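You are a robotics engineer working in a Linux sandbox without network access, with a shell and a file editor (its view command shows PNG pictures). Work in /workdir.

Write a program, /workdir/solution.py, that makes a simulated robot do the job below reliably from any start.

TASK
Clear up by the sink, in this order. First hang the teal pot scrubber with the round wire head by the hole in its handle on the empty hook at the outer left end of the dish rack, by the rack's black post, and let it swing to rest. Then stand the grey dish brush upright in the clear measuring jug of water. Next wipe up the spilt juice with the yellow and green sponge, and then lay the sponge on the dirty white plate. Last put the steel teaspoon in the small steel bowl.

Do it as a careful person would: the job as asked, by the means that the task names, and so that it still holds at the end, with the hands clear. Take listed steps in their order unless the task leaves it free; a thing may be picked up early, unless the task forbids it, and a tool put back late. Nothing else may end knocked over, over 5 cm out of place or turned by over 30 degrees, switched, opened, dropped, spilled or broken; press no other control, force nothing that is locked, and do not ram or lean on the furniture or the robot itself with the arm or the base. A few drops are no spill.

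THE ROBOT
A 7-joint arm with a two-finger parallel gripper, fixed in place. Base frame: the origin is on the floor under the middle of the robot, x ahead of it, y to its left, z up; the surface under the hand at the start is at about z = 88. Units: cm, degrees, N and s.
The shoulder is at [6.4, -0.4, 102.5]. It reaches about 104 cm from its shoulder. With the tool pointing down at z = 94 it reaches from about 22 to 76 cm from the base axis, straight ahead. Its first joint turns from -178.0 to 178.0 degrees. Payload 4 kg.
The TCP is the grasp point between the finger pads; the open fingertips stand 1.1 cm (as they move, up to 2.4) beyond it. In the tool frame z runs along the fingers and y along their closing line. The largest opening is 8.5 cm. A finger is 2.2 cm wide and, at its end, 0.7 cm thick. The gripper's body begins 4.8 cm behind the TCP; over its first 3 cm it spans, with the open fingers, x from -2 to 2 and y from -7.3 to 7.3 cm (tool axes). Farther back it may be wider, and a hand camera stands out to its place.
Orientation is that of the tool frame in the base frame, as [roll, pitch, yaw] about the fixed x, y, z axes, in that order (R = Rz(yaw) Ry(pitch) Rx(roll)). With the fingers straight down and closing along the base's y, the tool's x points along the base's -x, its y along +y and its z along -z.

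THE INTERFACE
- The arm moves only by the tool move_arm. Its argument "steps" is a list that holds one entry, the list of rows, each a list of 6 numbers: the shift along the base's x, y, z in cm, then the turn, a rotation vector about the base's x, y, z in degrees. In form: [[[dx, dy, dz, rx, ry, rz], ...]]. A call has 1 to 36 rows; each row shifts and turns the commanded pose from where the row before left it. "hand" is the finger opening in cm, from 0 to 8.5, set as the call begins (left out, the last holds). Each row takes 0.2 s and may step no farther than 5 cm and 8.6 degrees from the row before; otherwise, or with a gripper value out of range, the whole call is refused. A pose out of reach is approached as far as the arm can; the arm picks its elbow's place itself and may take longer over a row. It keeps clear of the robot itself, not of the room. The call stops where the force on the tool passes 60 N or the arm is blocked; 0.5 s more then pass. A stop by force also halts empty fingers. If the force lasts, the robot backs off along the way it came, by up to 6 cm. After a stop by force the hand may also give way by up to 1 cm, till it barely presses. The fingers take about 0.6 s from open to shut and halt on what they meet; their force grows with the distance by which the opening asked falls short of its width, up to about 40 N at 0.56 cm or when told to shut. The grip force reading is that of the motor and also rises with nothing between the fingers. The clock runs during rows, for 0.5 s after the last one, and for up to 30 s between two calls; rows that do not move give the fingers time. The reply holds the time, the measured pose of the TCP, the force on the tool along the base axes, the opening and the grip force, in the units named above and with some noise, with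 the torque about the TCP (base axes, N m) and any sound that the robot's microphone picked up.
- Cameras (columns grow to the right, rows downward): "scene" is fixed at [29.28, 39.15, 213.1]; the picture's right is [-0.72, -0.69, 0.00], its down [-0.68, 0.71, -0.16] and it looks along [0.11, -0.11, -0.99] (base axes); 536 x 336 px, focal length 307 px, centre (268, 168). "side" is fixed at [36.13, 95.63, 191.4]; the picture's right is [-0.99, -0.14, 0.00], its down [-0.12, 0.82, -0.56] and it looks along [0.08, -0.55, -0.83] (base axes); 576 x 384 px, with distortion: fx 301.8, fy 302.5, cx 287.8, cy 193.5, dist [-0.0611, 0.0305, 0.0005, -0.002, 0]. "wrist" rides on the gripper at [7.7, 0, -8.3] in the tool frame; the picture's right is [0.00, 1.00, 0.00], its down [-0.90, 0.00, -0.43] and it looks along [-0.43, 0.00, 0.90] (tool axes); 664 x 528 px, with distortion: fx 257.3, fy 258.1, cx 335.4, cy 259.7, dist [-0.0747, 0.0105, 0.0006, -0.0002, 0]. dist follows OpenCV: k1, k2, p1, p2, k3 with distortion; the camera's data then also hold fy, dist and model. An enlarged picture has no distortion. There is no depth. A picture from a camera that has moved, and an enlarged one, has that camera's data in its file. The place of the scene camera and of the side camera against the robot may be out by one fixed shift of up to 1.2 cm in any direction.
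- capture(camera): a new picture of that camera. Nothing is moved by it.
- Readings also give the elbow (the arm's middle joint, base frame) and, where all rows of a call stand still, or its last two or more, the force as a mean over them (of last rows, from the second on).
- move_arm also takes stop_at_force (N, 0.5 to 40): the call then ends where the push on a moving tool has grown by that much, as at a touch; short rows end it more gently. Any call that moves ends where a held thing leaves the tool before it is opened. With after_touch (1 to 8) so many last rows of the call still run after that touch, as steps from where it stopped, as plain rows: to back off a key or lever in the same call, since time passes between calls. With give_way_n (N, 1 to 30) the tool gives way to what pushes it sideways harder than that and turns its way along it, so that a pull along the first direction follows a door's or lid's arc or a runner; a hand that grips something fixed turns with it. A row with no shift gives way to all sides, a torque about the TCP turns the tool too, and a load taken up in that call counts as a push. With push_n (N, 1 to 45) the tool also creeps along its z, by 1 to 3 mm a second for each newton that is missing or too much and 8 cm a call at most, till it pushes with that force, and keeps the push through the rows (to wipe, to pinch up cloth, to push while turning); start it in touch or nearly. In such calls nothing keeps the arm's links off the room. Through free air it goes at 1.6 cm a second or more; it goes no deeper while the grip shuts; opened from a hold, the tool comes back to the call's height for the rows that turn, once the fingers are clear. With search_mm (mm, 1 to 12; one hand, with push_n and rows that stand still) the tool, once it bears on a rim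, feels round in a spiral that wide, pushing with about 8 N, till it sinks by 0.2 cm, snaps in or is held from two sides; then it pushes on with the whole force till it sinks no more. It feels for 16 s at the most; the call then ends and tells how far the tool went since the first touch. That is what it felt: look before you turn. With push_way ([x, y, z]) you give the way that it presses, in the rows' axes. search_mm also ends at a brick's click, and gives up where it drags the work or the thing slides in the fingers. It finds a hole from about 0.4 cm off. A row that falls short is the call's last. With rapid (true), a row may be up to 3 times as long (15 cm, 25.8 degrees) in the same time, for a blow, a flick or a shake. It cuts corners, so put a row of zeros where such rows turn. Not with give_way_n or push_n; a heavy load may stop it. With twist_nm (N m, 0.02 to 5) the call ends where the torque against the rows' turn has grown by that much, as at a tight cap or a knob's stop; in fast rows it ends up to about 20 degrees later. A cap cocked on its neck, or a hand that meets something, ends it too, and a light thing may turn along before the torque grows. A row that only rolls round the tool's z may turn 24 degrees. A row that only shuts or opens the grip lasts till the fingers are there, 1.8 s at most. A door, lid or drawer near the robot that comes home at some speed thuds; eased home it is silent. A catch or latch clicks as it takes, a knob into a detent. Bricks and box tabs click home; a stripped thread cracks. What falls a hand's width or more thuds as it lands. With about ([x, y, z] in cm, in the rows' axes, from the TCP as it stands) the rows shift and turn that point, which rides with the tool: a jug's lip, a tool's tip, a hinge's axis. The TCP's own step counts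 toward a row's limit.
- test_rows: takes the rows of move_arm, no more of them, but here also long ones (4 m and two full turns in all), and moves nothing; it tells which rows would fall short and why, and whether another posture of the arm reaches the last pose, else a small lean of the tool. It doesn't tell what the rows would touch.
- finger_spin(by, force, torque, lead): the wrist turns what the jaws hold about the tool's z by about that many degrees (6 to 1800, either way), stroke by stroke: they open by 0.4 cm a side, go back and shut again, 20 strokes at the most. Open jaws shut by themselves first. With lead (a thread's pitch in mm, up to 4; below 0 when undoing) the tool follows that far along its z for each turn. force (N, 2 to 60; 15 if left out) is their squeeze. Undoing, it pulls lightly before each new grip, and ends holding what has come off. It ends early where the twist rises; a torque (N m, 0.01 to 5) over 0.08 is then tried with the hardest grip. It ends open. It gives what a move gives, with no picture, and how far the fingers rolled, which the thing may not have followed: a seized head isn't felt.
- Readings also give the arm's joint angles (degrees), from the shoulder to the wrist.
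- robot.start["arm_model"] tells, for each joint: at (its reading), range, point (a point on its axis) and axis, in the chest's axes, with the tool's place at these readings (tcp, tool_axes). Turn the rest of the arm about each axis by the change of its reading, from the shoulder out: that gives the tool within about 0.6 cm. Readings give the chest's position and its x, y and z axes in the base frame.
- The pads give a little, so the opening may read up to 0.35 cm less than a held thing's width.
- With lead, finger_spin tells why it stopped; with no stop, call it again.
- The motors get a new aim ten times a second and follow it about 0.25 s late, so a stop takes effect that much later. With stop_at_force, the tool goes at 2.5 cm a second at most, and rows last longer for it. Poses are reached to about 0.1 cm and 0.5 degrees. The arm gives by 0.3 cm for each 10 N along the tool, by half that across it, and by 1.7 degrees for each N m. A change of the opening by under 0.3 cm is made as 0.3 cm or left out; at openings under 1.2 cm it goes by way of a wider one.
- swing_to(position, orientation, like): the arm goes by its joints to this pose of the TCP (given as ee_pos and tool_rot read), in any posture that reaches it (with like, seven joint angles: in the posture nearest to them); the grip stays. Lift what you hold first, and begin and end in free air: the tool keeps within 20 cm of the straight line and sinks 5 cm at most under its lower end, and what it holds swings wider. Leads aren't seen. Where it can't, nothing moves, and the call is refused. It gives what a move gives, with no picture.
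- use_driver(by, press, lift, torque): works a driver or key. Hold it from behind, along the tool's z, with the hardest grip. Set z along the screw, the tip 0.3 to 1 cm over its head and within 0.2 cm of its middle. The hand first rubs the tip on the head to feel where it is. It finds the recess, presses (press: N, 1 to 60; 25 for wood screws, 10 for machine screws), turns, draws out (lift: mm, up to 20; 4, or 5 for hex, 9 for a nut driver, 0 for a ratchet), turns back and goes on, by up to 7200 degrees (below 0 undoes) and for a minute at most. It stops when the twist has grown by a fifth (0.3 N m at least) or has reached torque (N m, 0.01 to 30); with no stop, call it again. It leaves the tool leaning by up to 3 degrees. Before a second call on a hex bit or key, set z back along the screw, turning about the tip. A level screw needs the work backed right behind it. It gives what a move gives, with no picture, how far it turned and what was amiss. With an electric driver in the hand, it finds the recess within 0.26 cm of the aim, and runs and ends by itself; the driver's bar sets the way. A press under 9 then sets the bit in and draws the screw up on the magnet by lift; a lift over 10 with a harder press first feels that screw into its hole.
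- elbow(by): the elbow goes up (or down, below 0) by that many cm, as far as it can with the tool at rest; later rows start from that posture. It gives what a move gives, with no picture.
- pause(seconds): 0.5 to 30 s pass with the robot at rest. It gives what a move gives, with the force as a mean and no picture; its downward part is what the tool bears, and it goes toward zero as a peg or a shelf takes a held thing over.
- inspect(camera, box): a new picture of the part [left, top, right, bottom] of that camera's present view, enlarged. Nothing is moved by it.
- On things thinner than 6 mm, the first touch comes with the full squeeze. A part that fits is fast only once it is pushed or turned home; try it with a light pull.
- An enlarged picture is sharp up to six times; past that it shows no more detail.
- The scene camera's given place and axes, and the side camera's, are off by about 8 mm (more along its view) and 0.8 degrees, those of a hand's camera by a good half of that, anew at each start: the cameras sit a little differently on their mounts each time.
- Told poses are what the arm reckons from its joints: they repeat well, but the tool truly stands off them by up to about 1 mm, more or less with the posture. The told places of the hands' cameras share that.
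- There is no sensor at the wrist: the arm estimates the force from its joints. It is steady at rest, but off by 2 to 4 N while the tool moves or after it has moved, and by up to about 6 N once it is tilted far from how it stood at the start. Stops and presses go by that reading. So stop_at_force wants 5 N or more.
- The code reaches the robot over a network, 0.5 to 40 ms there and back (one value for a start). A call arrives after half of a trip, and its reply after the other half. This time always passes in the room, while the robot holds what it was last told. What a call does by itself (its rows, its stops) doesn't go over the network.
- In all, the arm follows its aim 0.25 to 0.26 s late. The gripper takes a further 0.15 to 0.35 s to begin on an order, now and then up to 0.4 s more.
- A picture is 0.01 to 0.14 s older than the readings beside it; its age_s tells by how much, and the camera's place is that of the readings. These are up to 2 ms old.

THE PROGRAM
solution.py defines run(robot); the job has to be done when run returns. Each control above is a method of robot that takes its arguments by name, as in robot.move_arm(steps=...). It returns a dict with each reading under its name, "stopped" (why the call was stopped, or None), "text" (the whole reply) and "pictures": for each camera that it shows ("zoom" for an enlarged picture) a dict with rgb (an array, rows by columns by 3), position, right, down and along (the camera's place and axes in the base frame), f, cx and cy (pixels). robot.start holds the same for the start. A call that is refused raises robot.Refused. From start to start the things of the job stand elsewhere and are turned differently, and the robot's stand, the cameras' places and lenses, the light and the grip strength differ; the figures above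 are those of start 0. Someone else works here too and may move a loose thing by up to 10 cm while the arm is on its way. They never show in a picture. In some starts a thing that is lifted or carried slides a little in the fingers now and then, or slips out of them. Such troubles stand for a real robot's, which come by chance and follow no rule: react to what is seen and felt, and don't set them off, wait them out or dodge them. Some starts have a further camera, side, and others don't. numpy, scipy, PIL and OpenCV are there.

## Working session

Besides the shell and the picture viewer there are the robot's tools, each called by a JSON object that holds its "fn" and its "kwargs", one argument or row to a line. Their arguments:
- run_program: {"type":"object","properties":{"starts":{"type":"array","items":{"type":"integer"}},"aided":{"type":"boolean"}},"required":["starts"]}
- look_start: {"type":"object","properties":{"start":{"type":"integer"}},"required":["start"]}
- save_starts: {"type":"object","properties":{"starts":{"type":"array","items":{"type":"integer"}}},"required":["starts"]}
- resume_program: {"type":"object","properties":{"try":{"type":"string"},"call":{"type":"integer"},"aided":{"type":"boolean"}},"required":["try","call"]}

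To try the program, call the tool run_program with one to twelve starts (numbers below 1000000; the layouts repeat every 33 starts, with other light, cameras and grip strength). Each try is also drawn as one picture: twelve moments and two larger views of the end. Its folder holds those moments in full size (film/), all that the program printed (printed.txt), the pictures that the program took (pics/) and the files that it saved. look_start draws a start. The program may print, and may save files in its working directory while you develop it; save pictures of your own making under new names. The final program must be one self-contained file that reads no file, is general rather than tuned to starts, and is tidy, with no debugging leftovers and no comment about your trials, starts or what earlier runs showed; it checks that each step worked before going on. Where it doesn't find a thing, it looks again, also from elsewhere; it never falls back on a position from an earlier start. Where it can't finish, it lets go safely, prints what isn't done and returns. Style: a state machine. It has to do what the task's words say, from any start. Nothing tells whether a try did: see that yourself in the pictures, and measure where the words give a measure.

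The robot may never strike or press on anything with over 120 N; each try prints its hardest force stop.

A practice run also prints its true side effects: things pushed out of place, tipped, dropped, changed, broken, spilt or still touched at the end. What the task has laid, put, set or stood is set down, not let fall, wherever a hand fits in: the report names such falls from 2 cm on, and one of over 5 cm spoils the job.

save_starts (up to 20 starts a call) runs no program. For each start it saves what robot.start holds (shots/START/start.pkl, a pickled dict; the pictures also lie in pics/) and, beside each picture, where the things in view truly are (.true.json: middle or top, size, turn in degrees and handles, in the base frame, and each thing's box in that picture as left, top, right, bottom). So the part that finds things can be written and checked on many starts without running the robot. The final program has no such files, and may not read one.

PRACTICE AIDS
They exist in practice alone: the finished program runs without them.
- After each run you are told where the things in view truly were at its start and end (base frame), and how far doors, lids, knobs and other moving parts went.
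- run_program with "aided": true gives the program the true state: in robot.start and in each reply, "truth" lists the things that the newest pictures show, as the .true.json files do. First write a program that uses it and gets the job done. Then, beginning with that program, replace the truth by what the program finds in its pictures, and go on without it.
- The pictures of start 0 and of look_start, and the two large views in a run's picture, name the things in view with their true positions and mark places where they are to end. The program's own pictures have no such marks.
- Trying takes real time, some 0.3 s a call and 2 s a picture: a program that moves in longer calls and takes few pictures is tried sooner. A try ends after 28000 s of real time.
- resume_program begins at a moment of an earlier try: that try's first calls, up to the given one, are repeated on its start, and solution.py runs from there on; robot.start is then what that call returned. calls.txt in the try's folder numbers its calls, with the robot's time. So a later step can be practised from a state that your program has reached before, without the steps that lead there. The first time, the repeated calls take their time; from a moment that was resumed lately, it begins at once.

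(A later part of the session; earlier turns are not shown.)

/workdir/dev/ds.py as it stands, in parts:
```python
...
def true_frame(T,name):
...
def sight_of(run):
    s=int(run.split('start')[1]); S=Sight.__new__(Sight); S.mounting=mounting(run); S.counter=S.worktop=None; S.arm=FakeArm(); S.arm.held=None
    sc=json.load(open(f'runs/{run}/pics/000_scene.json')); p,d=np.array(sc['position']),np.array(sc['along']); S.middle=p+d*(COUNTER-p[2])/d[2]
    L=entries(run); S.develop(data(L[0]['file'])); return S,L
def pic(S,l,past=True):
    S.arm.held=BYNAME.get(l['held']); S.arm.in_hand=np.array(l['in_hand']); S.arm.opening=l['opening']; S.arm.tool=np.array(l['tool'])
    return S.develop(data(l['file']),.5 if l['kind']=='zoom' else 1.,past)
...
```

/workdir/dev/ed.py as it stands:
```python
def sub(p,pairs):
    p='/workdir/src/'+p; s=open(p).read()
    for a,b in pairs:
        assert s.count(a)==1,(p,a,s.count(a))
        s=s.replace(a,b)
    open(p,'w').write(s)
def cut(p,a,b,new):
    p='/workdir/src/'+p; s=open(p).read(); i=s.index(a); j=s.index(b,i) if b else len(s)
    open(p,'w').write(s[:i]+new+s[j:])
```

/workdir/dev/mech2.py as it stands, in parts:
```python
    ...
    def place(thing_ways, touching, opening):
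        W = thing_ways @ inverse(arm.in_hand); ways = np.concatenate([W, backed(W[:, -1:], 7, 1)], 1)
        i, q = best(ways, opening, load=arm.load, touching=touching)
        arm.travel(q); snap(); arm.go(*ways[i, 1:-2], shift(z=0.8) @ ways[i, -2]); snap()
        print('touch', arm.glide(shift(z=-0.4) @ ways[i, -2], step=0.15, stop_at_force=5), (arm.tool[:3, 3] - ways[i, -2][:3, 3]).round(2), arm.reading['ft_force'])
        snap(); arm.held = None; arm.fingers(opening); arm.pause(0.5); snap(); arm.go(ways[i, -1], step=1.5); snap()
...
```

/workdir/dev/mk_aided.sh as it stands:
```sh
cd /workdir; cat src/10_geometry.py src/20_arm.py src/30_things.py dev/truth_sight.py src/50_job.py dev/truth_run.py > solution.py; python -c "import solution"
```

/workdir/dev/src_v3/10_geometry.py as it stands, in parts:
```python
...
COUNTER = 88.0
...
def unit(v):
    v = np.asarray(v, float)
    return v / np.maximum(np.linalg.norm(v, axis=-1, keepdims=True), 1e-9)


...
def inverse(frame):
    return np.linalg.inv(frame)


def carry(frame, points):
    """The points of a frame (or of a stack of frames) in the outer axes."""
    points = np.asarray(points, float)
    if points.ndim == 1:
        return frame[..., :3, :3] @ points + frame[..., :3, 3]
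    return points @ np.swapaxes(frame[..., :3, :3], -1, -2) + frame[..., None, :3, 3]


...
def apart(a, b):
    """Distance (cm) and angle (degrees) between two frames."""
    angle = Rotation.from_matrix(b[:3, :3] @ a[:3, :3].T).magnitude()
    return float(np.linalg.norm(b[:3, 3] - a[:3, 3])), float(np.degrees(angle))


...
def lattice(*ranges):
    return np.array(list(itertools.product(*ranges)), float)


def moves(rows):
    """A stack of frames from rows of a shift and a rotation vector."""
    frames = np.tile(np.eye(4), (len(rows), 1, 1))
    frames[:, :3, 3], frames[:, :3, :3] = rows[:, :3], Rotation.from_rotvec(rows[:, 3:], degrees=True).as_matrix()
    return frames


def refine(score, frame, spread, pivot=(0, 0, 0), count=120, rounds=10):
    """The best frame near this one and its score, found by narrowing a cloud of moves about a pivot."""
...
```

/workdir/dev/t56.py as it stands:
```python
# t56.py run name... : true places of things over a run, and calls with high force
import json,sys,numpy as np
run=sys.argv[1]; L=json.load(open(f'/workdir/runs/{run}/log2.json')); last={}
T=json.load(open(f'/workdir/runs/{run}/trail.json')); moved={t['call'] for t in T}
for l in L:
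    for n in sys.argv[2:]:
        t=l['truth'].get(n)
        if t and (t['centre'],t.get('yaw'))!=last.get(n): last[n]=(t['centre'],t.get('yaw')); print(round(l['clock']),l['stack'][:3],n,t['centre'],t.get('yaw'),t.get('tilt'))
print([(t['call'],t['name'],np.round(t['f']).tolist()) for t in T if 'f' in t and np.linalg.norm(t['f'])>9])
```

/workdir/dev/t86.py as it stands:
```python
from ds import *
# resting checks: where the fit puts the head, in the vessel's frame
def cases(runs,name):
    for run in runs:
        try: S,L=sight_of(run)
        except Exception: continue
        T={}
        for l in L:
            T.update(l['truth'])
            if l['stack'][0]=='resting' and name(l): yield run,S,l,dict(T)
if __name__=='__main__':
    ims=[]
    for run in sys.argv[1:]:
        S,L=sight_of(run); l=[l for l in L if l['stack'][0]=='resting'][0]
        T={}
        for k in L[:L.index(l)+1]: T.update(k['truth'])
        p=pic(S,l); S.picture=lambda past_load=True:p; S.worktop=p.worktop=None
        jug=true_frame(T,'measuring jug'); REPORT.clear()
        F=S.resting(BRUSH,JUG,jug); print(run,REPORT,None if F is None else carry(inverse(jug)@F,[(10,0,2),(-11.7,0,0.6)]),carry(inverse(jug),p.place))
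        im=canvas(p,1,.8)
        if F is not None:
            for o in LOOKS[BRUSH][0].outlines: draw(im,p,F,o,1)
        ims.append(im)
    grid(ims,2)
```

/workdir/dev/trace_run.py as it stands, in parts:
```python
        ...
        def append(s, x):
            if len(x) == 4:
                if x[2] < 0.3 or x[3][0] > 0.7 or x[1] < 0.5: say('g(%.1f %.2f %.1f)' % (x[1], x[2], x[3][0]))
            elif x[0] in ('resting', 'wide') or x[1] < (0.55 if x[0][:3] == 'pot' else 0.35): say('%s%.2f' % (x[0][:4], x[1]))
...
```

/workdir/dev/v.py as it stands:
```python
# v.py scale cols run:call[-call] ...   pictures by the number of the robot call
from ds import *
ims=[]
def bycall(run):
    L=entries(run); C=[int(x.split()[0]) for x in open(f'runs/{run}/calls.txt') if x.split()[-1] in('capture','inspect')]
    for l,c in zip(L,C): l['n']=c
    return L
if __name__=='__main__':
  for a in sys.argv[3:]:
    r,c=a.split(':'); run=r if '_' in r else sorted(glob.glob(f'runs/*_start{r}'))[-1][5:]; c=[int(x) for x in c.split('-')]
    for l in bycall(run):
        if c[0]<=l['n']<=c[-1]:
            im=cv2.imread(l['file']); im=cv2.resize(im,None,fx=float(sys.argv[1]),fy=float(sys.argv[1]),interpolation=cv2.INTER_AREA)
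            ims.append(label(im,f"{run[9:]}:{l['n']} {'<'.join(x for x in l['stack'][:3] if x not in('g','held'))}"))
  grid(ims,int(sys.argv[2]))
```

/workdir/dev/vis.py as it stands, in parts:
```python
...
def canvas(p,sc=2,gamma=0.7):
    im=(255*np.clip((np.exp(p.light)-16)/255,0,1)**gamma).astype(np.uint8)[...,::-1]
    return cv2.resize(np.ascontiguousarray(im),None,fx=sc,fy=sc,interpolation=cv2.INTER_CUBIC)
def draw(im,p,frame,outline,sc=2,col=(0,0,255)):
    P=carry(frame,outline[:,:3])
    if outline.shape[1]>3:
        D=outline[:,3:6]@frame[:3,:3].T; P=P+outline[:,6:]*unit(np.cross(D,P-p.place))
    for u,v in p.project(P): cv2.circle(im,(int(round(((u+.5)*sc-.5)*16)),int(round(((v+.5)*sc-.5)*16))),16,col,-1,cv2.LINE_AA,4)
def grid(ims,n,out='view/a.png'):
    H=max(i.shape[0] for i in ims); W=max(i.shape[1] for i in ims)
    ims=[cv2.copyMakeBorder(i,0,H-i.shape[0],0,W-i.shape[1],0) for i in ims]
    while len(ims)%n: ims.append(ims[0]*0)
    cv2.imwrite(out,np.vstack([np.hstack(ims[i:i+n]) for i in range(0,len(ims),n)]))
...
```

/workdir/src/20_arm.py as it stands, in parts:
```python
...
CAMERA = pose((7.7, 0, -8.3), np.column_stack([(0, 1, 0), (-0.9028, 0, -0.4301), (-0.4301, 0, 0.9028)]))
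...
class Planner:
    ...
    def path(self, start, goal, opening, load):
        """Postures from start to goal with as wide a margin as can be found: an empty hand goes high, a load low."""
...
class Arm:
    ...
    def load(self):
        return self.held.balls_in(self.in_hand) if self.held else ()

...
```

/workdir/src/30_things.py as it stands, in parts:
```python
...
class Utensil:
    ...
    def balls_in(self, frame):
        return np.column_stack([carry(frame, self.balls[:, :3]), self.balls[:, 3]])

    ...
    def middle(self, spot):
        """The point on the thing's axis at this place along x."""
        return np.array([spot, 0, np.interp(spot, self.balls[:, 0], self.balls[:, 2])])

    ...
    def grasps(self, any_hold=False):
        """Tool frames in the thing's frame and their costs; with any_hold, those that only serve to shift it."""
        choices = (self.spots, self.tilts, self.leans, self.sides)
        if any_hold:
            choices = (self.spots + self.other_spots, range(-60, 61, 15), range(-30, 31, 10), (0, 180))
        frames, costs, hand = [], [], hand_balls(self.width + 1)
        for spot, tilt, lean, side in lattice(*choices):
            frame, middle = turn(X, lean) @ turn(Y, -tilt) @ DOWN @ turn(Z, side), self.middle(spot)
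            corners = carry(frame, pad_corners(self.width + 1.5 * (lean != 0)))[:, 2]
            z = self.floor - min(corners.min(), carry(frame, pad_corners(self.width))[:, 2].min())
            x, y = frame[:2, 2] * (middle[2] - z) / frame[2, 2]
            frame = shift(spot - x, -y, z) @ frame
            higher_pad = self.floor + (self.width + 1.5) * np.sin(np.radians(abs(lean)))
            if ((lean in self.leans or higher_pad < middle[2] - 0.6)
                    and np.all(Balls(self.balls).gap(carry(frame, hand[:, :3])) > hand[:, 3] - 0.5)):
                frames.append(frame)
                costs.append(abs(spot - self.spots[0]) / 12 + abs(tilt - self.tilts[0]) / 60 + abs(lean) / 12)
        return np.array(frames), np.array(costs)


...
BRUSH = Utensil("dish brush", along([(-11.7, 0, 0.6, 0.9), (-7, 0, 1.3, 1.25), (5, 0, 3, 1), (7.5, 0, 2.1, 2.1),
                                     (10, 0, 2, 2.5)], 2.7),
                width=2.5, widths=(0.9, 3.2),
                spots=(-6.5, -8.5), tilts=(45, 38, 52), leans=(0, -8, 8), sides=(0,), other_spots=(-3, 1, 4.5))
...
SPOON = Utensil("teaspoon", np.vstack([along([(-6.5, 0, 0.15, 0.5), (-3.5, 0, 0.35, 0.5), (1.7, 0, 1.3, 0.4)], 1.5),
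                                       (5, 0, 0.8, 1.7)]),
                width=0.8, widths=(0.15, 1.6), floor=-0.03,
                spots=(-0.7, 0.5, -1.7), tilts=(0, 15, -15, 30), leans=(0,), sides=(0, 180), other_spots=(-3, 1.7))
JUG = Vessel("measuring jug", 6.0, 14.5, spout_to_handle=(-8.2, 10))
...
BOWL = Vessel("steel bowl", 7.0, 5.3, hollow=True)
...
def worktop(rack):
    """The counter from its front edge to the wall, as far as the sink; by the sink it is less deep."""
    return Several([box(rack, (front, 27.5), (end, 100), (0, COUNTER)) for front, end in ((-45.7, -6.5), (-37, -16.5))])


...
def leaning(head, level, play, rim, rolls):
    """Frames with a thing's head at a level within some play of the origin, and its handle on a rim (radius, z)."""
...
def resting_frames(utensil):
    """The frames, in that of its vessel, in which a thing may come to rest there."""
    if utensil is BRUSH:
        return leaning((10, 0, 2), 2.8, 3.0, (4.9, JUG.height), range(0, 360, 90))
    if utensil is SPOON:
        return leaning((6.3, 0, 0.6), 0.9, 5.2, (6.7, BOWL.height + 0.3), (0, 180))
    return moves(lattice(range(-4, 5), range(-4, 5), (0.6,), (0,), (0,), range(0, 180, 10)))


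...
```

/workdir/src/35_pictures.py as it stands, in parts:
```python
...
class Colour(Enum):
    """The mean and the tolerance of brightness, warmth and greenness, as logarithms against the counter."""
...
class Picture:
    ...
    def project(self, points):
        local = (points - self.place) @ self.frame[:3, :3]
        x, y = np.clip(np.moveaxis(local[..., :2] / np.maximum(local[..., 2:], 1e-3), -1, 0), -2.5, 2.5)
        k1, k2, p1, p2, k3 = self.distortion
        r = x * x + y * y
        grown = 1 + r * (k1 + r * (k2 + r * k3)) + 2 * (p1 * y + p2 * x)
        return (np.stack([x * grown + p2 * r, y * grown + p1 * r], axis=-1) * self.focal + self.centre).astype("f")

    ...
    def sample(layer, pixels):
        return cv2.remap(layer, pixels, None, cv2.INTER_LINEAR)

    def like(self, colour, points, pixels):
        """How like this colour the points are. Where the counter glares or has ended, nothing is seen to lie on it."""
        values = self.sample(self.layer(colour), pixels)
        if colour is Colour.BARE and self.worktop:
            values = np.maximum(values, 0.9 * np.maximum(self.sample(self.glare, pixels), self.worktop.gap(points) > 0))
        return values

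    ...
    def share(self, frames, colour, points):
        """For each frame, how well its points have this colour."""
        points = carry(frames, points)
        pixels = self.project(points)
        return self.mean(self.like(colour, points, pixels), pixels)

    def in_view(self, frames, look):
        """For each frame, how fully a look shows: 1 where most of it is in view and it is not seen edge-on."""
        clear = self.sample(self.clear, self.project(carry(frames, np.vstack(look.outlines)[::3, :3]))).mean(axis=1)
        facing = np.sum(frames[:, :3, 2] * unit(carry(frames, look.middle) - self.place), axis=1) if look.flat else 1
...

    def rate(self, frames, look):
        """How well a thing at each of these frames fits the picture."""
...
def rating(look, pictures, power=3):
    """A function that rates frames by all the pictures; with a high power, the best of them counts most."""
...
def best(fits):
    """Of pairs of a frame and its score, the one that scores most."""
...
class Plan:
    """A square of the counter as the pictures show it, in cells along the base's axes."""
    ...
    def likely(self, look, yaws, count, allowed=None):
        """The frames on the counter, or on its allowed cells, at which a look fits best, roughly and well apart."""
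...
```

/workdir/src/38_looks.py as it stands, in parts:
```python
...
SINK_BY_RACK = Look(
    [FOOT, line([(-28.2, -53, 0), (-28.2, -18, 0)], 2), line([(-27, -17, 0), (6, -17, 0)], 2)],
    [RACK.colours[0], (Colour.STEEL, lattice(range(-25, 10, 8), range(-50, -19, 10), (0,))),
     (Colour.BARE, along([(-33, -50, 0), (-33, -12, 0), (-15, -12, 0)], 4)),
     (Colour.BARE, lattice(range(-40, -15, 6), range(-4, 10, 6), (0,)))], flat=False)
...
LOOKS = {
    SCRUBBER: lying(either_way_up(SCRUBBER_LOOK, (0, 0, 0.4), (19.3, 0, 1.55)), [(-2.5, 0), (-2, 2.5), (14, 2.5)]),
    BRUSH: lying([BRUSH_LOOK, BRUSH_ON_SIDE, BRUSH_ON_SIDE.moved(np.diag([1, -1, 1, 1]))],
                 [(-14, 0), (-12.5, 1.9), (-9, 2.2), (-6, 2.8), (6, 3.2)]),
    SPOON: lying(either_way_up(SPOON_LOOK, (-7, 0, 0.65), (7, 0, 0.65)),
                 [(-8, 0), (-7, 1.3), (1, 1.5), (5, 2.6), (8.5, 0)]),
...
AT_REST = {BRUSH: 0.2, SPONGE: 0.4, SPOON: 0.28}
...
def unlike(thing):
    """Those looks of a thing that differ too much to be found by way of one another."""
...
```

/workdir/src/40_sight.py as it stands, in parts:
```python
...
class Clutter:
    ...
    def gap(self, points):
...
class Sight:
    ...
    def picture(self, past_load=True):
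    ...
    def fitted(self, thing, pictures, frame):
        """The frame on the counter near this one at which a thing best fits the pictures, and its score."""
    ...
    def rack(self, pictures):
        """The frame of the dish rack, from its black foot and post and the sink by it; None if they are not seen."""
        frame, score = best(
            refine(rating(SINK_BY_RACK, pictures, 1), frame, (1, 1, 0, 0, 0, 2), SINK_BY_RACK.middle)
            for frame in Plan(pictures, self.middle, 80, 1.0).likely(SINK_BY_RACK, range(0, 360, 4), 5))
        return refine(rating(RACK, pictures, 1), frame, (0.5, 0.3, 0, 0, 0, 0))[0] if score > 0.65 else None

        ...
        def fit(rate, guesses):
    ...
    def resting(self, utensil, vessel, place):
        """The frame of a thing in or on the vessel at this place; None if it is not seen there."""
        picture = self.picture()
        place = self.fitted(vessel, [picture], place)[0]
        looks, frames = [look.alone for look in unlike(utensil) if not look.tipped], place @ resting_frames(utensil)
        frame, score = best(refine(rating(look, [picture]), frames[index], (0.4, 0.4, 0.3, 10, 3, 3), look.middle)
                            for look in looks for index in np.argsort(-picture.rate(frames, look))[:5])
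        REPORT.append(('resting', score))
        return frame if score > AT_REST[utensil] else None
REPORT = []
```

View /workdir/view/a.png

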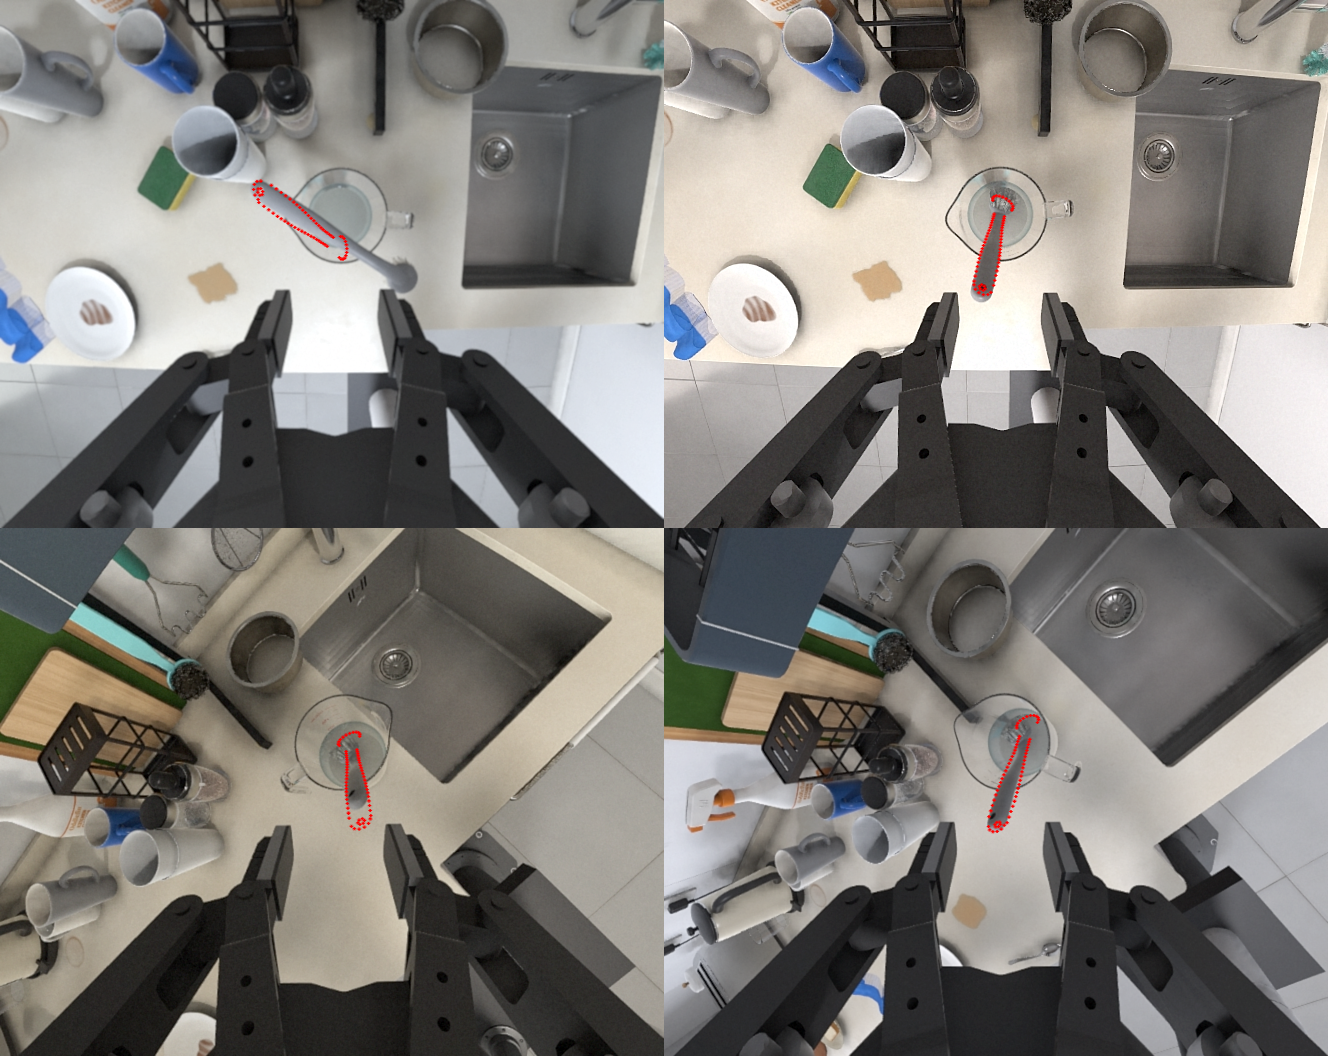

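```bash
cd /workdir/dev; python v.py 0.55 4 057_start37:0-62; python t56.py 057_start37 "measuring jug" | head -3
```

```text
11 ['survey', 'g', 'run'] measuring jug [51.8, -11.7, 95.2] 83.0 0
[]
```

View /workdir/view/a.png

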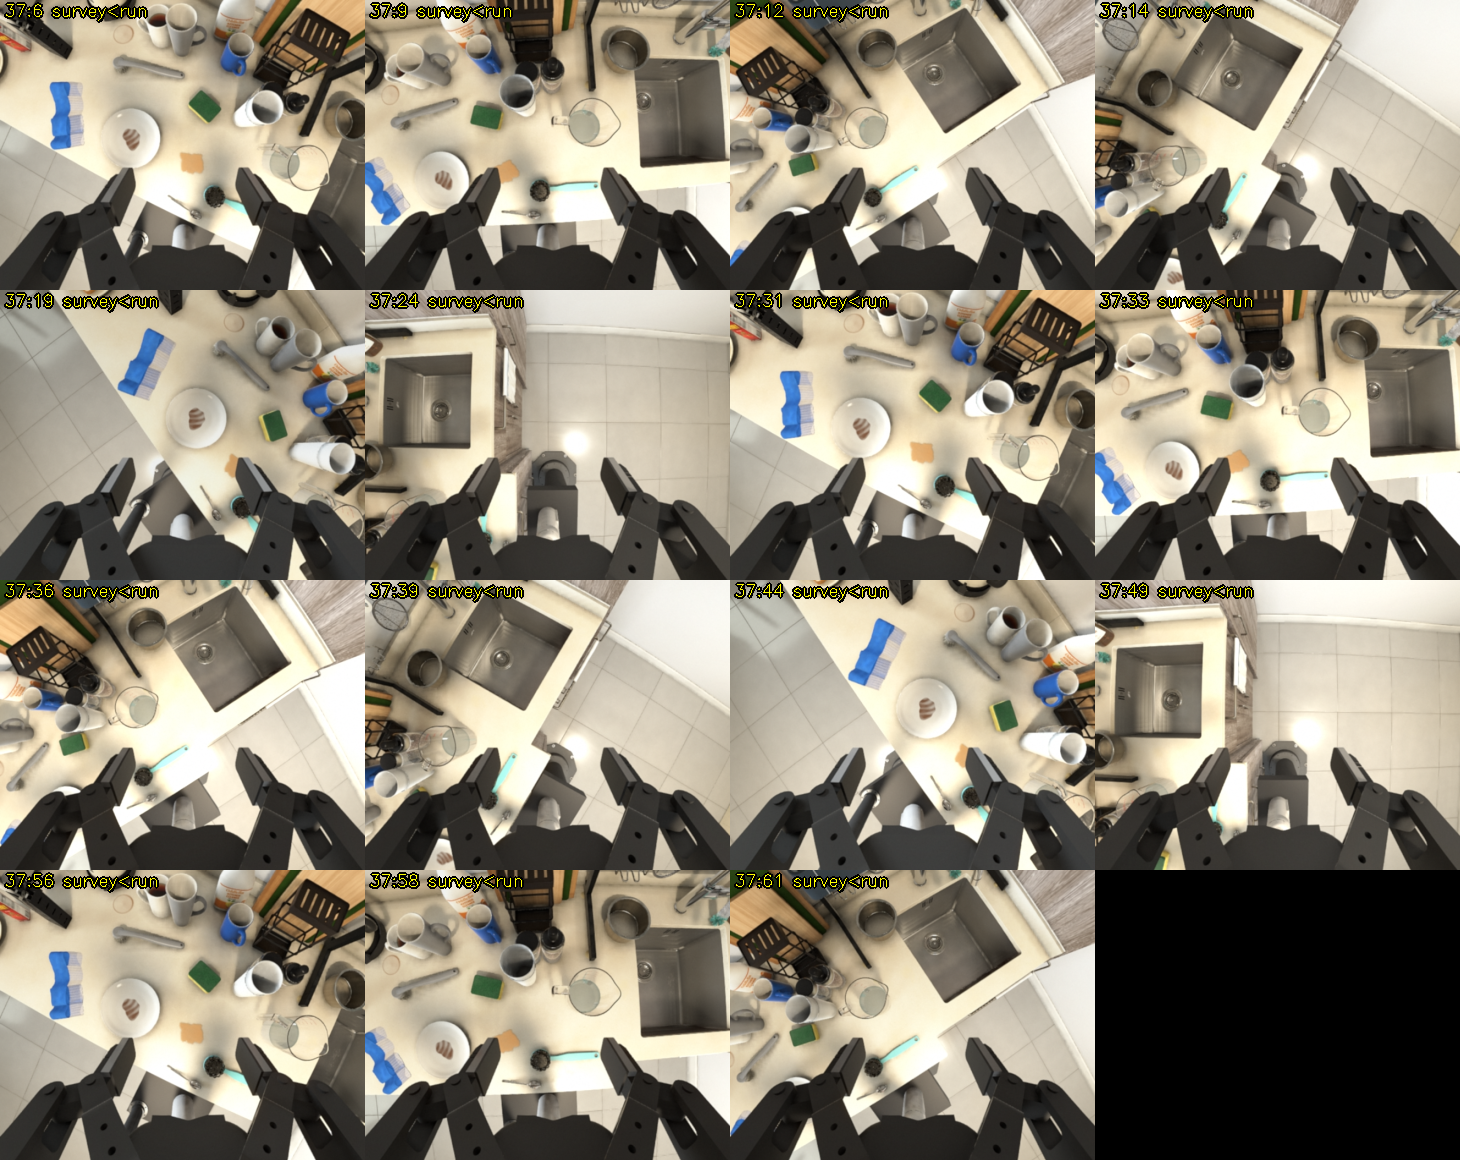

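```bash
cd /workdir/dev; export OMP_NUM_THREADS=1 OPENBLAS_NUM_THREADS=1; cat > t87.py <<'E'
from ds import *
# rack scores: true place and best false one
runs={}
for d in sorted(glob.glob('runs/0[345]*_start*')):
    if glob.glob(d+'/log*.json') and os.path.exists(d+'/pics/000_scene.json'):
        try:
            L=json.load(open(glob.glob(d+'/log*.json')[0]))
            if L and L[0]['stack'][0]=='survey': runs[int(d.split('start')[1])]=d[5:]
        except Exception: pass
RS=[runs[k] for k in sorted(runs)]
def survey_of(run,n=3):
    S,L=sight_of(run); T={}
    for l in L: T={**l['truth'],**T}
    return S,[pic(S,l) for l in L[:n]],true_frame(T,'rack')
if __name__=='__main__':
  for run in RS[int(sys.argv[1])::2]:
    S,P,T=survey_of(run)
    fits=[refine(rating(SINK_BY_RACK,P,1),f,(1,1,0,0,0,2),SINK_BY_RACK.middle) for f in Plan(P,S.middle,80,1.0).likely(SINK_BY_RACK,range(0,360,4),5)]
    good=[s for f,s in fits if apart(f,T)[0]<4 and apart(f,T)[1]<6]; bad=[s for f,s in fits if not(apart(f,T)[0]<4 and apart(f,T)[1]<6)]
    print(run,'%.2f %.2f'%(max(good,default=0),max(bad,default=0)),np.exp(S.counter).round()-16,flush=True)
E
(timeout 570 python t87.py 0 > /tmp/f0.txt 2>&1 & timeout 570 python t87.py 1 > /tmp/f1.txt 2>&1; wait); cat /tmp/f0.txt /tmp/f1.txt | sort -k2 -n | awk 'NR<=14'; echo; cat /tmp/f0.txt /tmp/f1.txt | sort -k3 -n | tail -5;  cat /tmp/f0.txt /tmp/f1.txt | wc -l
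```

```text
057_start37 0.35 0.26 [210. 191. 164.]
030_start25 0.39 0.21 [205. 188. 165.]
030_start58 0.64 0.22 [140. 128. 112.]
036_start122 0.75 0.36 [150. 139. 122.]
047_start136 0.83 0.28 [186. 171. 150.]
030_start29 0.85 0.23 [181. 169. 146.]
049_start148 0.87 0.33 [218. 194. 165.]
030_start45 0.88 0.34 [157. 148. 137.]
030_start95 0.90 0.30 [185. 181. 169.]
047_start142 0.90 0.25 [159. 157. 145.]
047_start146 0.90 0.29 [144. 133. 116.]
036_start118 0.91 0.38 [155. 144. 128.]
057_start34 0.92 0.40 [154. 145. 126.]
036_start123 0.94 0.43 [159. 156. 143.]

057_start39 1.17 0.51 [165. 161. 155.]
047_start143 1.24 0.53 [181. 173. 148.]
034_start105 1.10 0.55 [179. 169. 147.]
034_start107 1.14 0.55 [192. 186. 169.]
056_start125 1.31 0.56 [254. 250. 229.]
46
```

```bash
cd /workdir/dev; export OMP_NUM_THREADS=1 OPENBLAS_NUM_THREADS=1; cat > t88.py <<'E'
from t87 import *
ims=[]
for run in sys.argv[1:]:
    S,P,T=survey_of(run)
    F,s=refine(rating(SINK_BY_RACK,P,1),T,(1,1,0,0,0,2),SINK_BY_RACK.middle); print(run,round(s,2),err(F,T))
    for p in P:
        print('   ',np.array([p.fit(F[None],o)[0] for o in SINK_BY_RACK.outlines]),np.array([p.share(F[None],c,q)[0] for c,q in SINK_BY_RACK.colours]),p.in_view(F[None],SINK_BY_RACK),[np.median(p.sample(p.tone,p.project(carry(F[None],q)))[0],axis=0) for c,q in SINK_BY_RACK.colours])
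    im=canvas(P[1],1,1)
    for o in SINK_BY_RACK.outlines: draw(im,P[1],F,o,1)
    for c,q in SINK_BY_RACK.colours: draw(im,P[1],F,q,1,(255,0,0))
    ims.append(im)
grid(ims,2)
E
python t88.py 057_start37 030_start25 030_start58 036_start122 047_start136 056_start125
```

```text
057_start37 0.35 [ 2.18  0.55 -1.36]
    [0.46 0.25 0.27] [0.94 0.75 0.58 0.38] [1.] [array([-1.53, -0.07, -0.01], dtype=float32), array([-0.66, -0.01,  0.  ], dtype=float32), array([-1.21, -0.12, -0.02], dtype=float32), array([-0.12, -0.1 ,  0.01], dtype=float32)]
    [0.85 0.44 0.56] [0.93 0.79 0.37 0.49] [1.] [array([-1.51, -0.07, -0.  ], dtype=float32), array([-0.69, -0.06, -0.  ], dtype=float32), array([ 0.24, -0.09,  0.03], dtype=float32), array([ 0.18, -0.1 ,  0.02], dtype=float32)]
    [0.61 0.65 0.6 ] [0.91 0.73 0.35 0.34] [1.] [array([-1.64, -0.08, -0.01], dtype=float32), array([-0.6 , -0.05, -0.  ], dtype=float32), array([ 0.24, -0.1 ,  0.03], dtype=float32), array([ 0.25, -0.12,  0.02], dtype=float32)]
030_start25 0.39 [ 0.09  0.16 -0.06]
    [0.35 0.25 0.37] [0.94 0.63 0.48 0.36] [1.] [array([-1.53, -0.05, -0.01], dtype=float32), array([-0.25, -0.06,  0.  ], dtype=float32), array([-1.25, -0.11, -0.01], dtype=float32), array([-0.86, -0.1 , -0.  ], dtype=float32)]
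    [0.65 1.08 0.67] [0.92 0.72 0.28 0.17] [1.] [array([-1.39, -0.05, -0.01], dtype=float32), array([-0.64, -0.07, -0.01], dtype=float32), array([ 0.26, -0.11,  0.02], dtype=float32), array([ 0.26, -0.12,  0.02], dtype=float32)]
    [0.6  0.95 0.68] [0.93 0.7  0.7  0.43] [1.] [array([-1.69, -0.09, -0.01], dtype=float32), array([-0.66, -0.07, -0.01], dtype=float32), array([ 0.22, -0.05,  0.01], dtype=float32), array([ 0.24, -0.08,  0.01], dtype=float32)]
030_start58 0.64 [ 0.2  -0.01 -0.29]
    [0.35 0.25 0.38] [0.93 0.66 0.57 0.8 ] [1.] [array([-1.52, -0.04, -0.  ], dtype=float32), array([-0.43, -0.04, -0.  ], dtype=float32), array([-1.21, -0.15, -0.02], dtype=float32), array([ 0.23, -0.01,  0.  ], dtype=float32)]
    [0.58 1.03 0.67] [0.92 0.66 0.7  0.56] [1.] [array([-1.44, -0.04, -0.01], dtype=float32), array([-0.61, -0.08, -0.01], dtype=float32), array([0.36, 0.01, 0.01], dtype=float32), array([ 0.35, -0.01,  0.  ], dtype=float32)]
    [0.55 0.9  0.5 ] [0.91 0.62 0.75 0.6 ] [1.] [array([-1.6 , -0.11, -0.01], dtype=float32), array([-0.55, -0.07, -0.01], dtype=float32), array([0.33, 0.01, 0.01], dtype=float32), array([ 0.34, -0.01,  0.01], dtype=float32)]
036_start122 0.75 [ 0.09  0.22 -0.39]
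    [0.53 0.25 0.43] [0.92 0.52 0.65 0.79] [1.] [array([-1.44, -0.05, -0.02], dtype=float32), array([-0.72, -0.1 , -0.02], dtype=float32), array([-1.03, -0.08, -0.01], dtype=float32), array([ 0.03, -0.03, -0.  ], dtype=float32)]
    [0.59 0.83 0.6 ] [0.91 0.68 0.79 0.74] [1.] [array([-1.68, -0.1 , -0.01], dtype=float32), array([-0.65, -0.09, -0.01], dtype=float32), array([ 0.04, -0.03, -0.  ], dtype=float32), array([ 0.13, -0.02, -0.  ], dtype=float32)]
    [0.72 0.9  0.68] [0.73 0.55 0.8  0.75] [1.] [array([-1.32, -0.1 , -0.02], dtype=float32), array([-0.46, -0.09, -0.01], dtype=float32), array([ 0.23, -0.02,  0.  ], dtype=float32), array([ 0.14, -0.02, -0.  ], dtype=float32)]
047_start136 0.83 [ 0.04 -0.06 -0.5 ]
    [0.59 0.74 0.32] [0.94 0.8  0.68 0.58] [1.] [array([-1.51, -0.03,  0.  ], dtype=float32), array([-0.74, -0.06, -0.  ], dtype=float32), array([-1.18, -0.1 , -0.01], dtype=float32), array([-0.41, -0.08, -0.01], dtype=float32)]
    [0.69 0.85 0.56] [0.93 0.74 0.77 0.54] [1.] [array([-1.43, -0.11, -0.02], dtype=float32), array([-0.71, -0.08, -0.01], dtype=float32), array([ 0.25, -0.03,  0.01], dtype=float32), array([ 0.25, -0.06,  0.01], dtype=float32)]
    [0.58 0.88 0.71] [0.93 0.73 0.83 0.56] [1.] [array([-1.67, -0.09, -0.02], dtype=float32), array([-0.7 , -0.08, -0.01], dtype=float32), array([ 0.18, -0.03,  0.01], dtype=float32), array([ 0.19, -0.06,  0.01], dtype=float32)]
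056_start125 1.34 [ 0.12 -0.28 -0.57]
    [0.65 0.25 0.81] [0.92 0.84 0.75 0.62] [1.] [array([-1.66,  0.02, -0.03], dtype=float32), array([-0.89, -0.01, -0.03], dtype=float32), array([-1.29, -0.09, -0.04], dtype=float32), array([-0.05, -0.07, -0.01], dtype=float32)]
    [0.69 0.94 0.85] [0.78 0.87 0.87 0.77] [1.] [array([-2.02, -0.04, -0.03], dtype=float32), array([-1.04, -0.01, -0.03], dtype=float32), array([-0.3 ,  0.02, -0.01], dtype=float32), array([-0.14,  0.01, -0.01], dtype=float32)]
    [1.02 0.94 0.76] [0.91 0.85 0.91 0.81] [1.] [array([-1.81, -0.01, -0.03], dtype=float32), array([-0.83, -0.01, -0.03], dtype=float32), array([-0.26,  0.03, -0.01], dtype=float32), array([-0.11,  0.03, -0.01], dtype=float32)]
```

```bash
cd /workdir/dev; export OMP_NUM_THREADS=1 OPENBLAS_NUM_THREADS=1; cat > /tmp/e1.py <<'E'
import sys; sys.path.insert(0,'/workdir/dev')
from ed import *
sub('35_pictures.py',[('''        if colour is Colour.BARE and self.worktop:
            values = np.maximum(values, 0.9 * np.maximum(self.sample(self.glare, pixels), self.worktop.gap(points) > 0))
''','''        if colour is Colour.BARE:
            ended = self.worktop is not None and self.worktop.gap(points) > 0
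            values = np.maximum(values, 0.9 * np.maximum(self.sample(self.glare, pixels), ended))
''')])
E
python /tmp/e1.py; (timeout 570 python t87.py 0 > /tmp/f0.txt 2>&1 & timeout 570 python t87.py 1 > /tmp/f1.txt 2>&1; wait); cat /tmp/f0.txt /tmp/f1.txt | sort -k2 -n | awk 'NR<=10'; echo; cat /tmp/f0.txt /tmp/f1.txt | sort -k3 -n | tail -5;  cat /tmp/f0.txt /tmp/f1.txt | wc -l; python t88.py 057_start37 030_start25 030_start58 036_start122 | cut -c1-70
```

```text
030_start58 0.64 0.22 [140. 128. 112.]
036_start122 0.75 0.36 [150. 139. 122.]
030_start29 0.87 0.24 [181. 169. 146.]
030_start45 0.88 0.34 [157. 148. 137.]
047_start136 0.88 0.28 [186. 171. 150.]
030_start95 0.90 0.30 [185. 181. 169.]
047_start142 0.90 0.26 [159. 157. 145.]
047_start146 0.90 0.29 [144. 133. 116.]
036_start118 0.91 0.39 [155. 144. 128.]
057_start34 0.92 0.40 [154. 145. 126.]

036_start119 1.28 0.51 [178. 171. 146.]
057_start39 1.17 0.51 [165. 161. 155.]
047_start143 1.24 0.53 [181. 173. 148.]
034_start105 1.10 0.55 [179. 169. 147.]
034_start107 1.14 0.55 [192. 186. 169.]
46
057_start37 1.1 [ 0.12  0.67 -0.35]
    [0.39 0.25 0.32] [0.94 0.75 0.63 0.68] [1.] [array([-1.57, -0.04, 
    [0.7  1.01 0.73] [0.93 0.79 0.84 0.82] [1.] [array([-1.5 , -0.02, 
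    [0.61 0.93 0.79] [0.93 0.72 0.85 0.83] [1.] [array([-1.6 , -0.06, 
030_start25 0.93 [ 0.09  0.13 -0.1 ]
    [0.33 0.25 0.35] [0.94 0.63 0.48 0.36] [1.] [array([-1.54, -0.05, 
    [0.69 1.07 0.65] [0.93 0.72 0.81 0.84] [1.] [array([-1.42, -0.06, 
    [0.59 0.96 0.69] [0.93 0.7  0.85 0.79] [1.] [array([-1.69, -0.09, 
030_start58 0.64 [ 0.2  -0.01 -0.29]
    [0.35 0.25 0.38] [0.93 0.66 0.57 0.8 ] [1.] [array([-1.52, -0.04, 
    [0.58 1.03 0.67] [0.92 0.66 0.7  0.56] [1.] [array([-1.44, -0.04, 
    [0.55 0.9  0.5 ] [0.91 0.62 0.75 0.6 ] [1.] [array([-1.6 , -0.11, 
036_start122 0.75 [ 0.09  0.22 -0.39]
    [0.53 0.25 0.43] [0.92 0.52 0.65 0.79] [1.] [array([-1.44, -0.05, 
    [0.59 0.83 0.6 ] [0.91 0.68 0.79 0.74] [1.] [array([-1.68, -0.1 , 
    [0.72 0.9  0.68] [0.73 0.55 0.8  0.75] [1.] [array([-1.32, -0.1 , 
```

View /workdir/view/a.png

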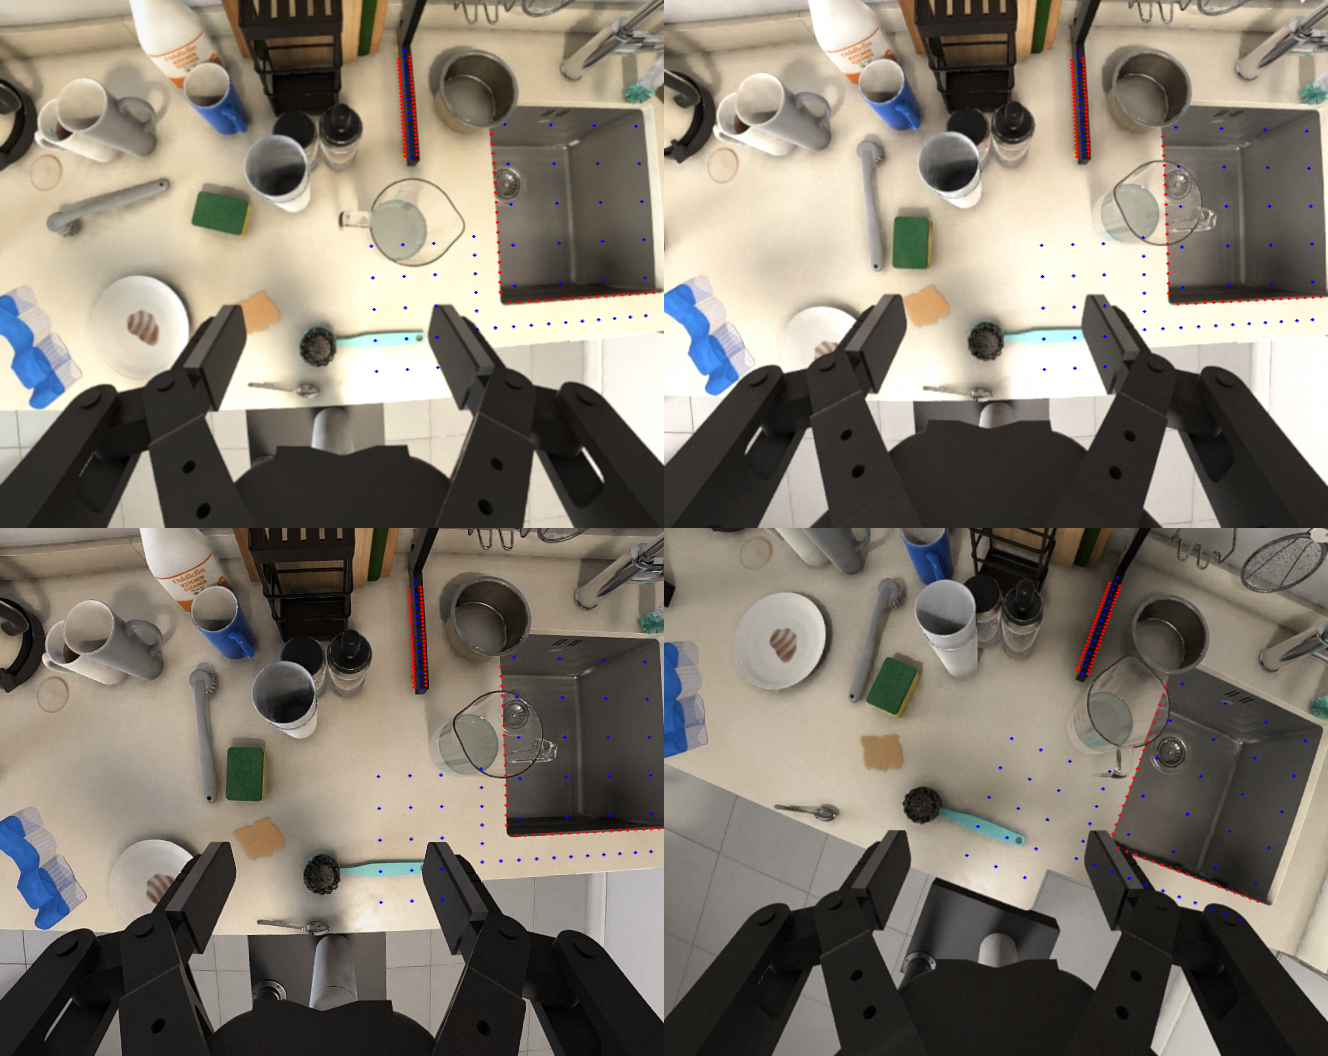

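```bash
cd /workdir/dev; export OMP_NUM_THREADS=1 OPENBLAS_NUM_THREADS=1; cat > /tmp/e1.py <<'E'
import sys; sys.path.insert(0,'/workdir/dev')
from ed import *
sub('40_sight.py',[('if score > 0.65 else None','if score > 0.6 else None'),
('''        looks, frames = [look.alone for look in unlike(utensil) if not look.tipped], place @ resting_frames(utensil)
        frame, score = best(refine(rating(look, [picture]), frames[index], (0.4, 0.4, 0.3, 10, 3, 3), look.middle)
                            for look in looks for index in np.argsort(-picture.rate(frames, look))[:5])
        REPORT.append(('resting', score))
        return frame if score > AT_REST[utensil] else None
''','''        looks = [look.alone for look in unlike(utensil) if not look.tipped]
        frame, score = best(
            refine(rating(look, [picture]), place @ frames[index], (0.4, 0.4, 0.3, 10, 3, 3), look.middle)
            for look in looks for frames in resting_frames(utensil)
            for index in np.argsort(-picture.rate(place @ frames, look))[:5])
        across_the_rim = utensil.balls_in(frame)[:, 2].min() > COUNTER + vessel.height / 2 + 3
        REPORT.append(('resting', score))
        return frame if score > AT_REST[utensil] and not across_the_rim else None
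''')])
sub('30_things.py',[('''    """The frames, in that of its vessel, in which a thing may come to rest there."""
    if utensil is BRUSH:
        return leaning((10, 0, 2), 2.8, 3.0, (4.9, JUG.height), range(0, 360, 90))
    if utensil is SPOON:
        return leaning((6.3, 0, 0.6), 0.9, 5.2, (6.7, BOWL.height + 0.3), (0, 180))
    return moves(lattice(range(-4, 5), range(-4, 5), (0.6,), (0,), (0,), range(0, 180, 10)))
''','''    """For each way in which a thing may come to rest in or on its vessel, its frames in that of the vessel."""
    def level(z, step):
        return moves(lattice(range(-4, 5), range(-4, 5), (z,), (0,), (0,), range(0, 360, step)))

    if utensil is BRUSH:
        return leaning((10, 0, 2), 2.8, 3.0, (4.9, JUG.height), range(0, 360, 90)), level(JUG.height - 1.5, 5)
    if utensil is SPOON:
        return [leaning((6.3, 0, 0.6), 0.9, 5.2, (6.7, BOWL.height + 0.3), (0, 180))]
    return [level(0.6, 10)]
'''),
('''            if ((lean in self.leans or higher_pad < middle[2] - 0.6)
''','''            end_on = abs(unit(carry(frame, CAMERA[:3, 3]) - middle)[0]) > 0.86
            if ((lean in self.leans or higher_pad < middle[2] - 0.6) and not (any_hold and end_on)
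''')])
E
python /tmp/e1.py; cat > t89.py <<'E'
from t86 import *
runs=[d[5:] for d in sorted(glob.glob('runs/03[46]_*')+glob.glob('runs/047_*')+glob.glob('runs/05[4-7]_*')) if glob.glob(d+'/log*.json')]
for run in runs[int(sys.argv[1])::2]:
    try: S,L=sight_of(run)
    except Exception: continue
    T={}; 
    for l in L:
        T.update(l['truth'])
        if l['stack'][0]!='resting' or 'measuring jug' not in T: continue
        jug=true_frame(T,'measuring jug')
        if np.linalg.norm(carry(inverse(jug),(np.array(l['tool'])@CAMERA)[:3,3])[:2])>22 or T['dish brush']['centre'][2]<97: continue
        p=pic(S,l); place=S.fitted(JUG,[p],jug)[0]; out=[]
        for look in LOOKS[BRUSH]:
          for fr in resting_frames(BRUSH)[:2 if look is LOOKS[BRUSH][0] else 1]:
            look_=look.alone
            out.append(best(refine(rating(look_,[p]),place@fr[i],(.4,.4,.3,10,3,3),look_.middle) for i in np.argsort(-p.rate(place@fr,look_))[:5])[1])
        print(run,np.array(out),T['dish brush']['tilt'],flush=True); break
E
(timeout 570 python t89.py 0 > /tmp/f0.txt 2>&1 & timeout 570 python t89.py 1 > /tmp/f1.txt 2>&1; wait); cat /tmp/f0.txt /tmp/f1.txt | sort -k2
```

```text
057_start34 [0.21 0.11 0.08 0.16] 119
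036_start123 [0.22 0.15 0.29 0.25] 105
047_start140 [0.23 0.15 0.24 0.27] 105
056_start133 [0.24 0.18 0.24 0.33] 71
057_start26 [0.28 0.16 0.22 0.3 ] 122
036_start112 [0.28 0.2  0.3  0.31] 107
057_start39 [0.29 0.25 0.36 0.38] 119
047_start138 [0.33 0.28 0.27 0.21] 122
056_start125 [0.34 0.21 0.35 0.33] 114
034_start107 [0.35 0.32 0.25 0.25] 60
034_start105 [0.38 0.24 0.42 0.45] 122
055_start133 [0.39 0.2  0.27 0.29] 122
057_start92 [0.39 0.25 0.36 0.34] 122
047_start139 [0.39 0.27 0.34 0.33] 122
054_start133 [0.4  0.21 0.28 0.33] 122
047_start143 [0.41 0.33 0.33 0.41] 71
054_start125 [0.41 0.4  0.3  0.29] 59
047_start147 [0.42 0.24 0.37 0.53] 71
047_start144 [0.42 0.32 0.44 0.45] 122
057_start54 [0.42 0.36 0.47 0.52] 69
047_start145 [0.43 0.23 0.28 0.32] 122
047_start136 [0.44 0.24 0.31 0.35] 122
057_start158 [0.47 0.24 0.38 0.34] 59
047_start141 [0.48 0.4  0.3  0.29] 59
036_start116 [0.49 0.34 0.36 0.41] 122
036_start122 [0.49 0.34 0.4  0.39] 122
036_start120 [0.49 0.34 0.51 0.57] 68
057_start59 [0.49 0.68 0.36 0.29] 12
036_start121 [0.5  0.26 0.41 0.39] 122
036_start118 [0.5  0.27 0.55 0.66] 70
047_start142 [0.52 0.3  0.38 0.4 ] 122
036_start115 [0.57 0.31 0.37 0.36] 59
036_start117 [0.57 0.32 0.37 0.35] 59
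036_start113 [0.57 0.35 0.34 0.35] 59
047_start146 [0.57 0.4  0.38 0.4 ] 59
057_start37 [0.57 0.49 0.36 0.34] 59
036_start114 [0.58 0.3  0.44 0.61] 69
036_start119 [0.61 0.4  0.44 0.51] 61
034_start104 [0.63 0.42 0.35 0.4 ] 60
047_start137 [0.66 0.45 0.37 0.42] 60
```

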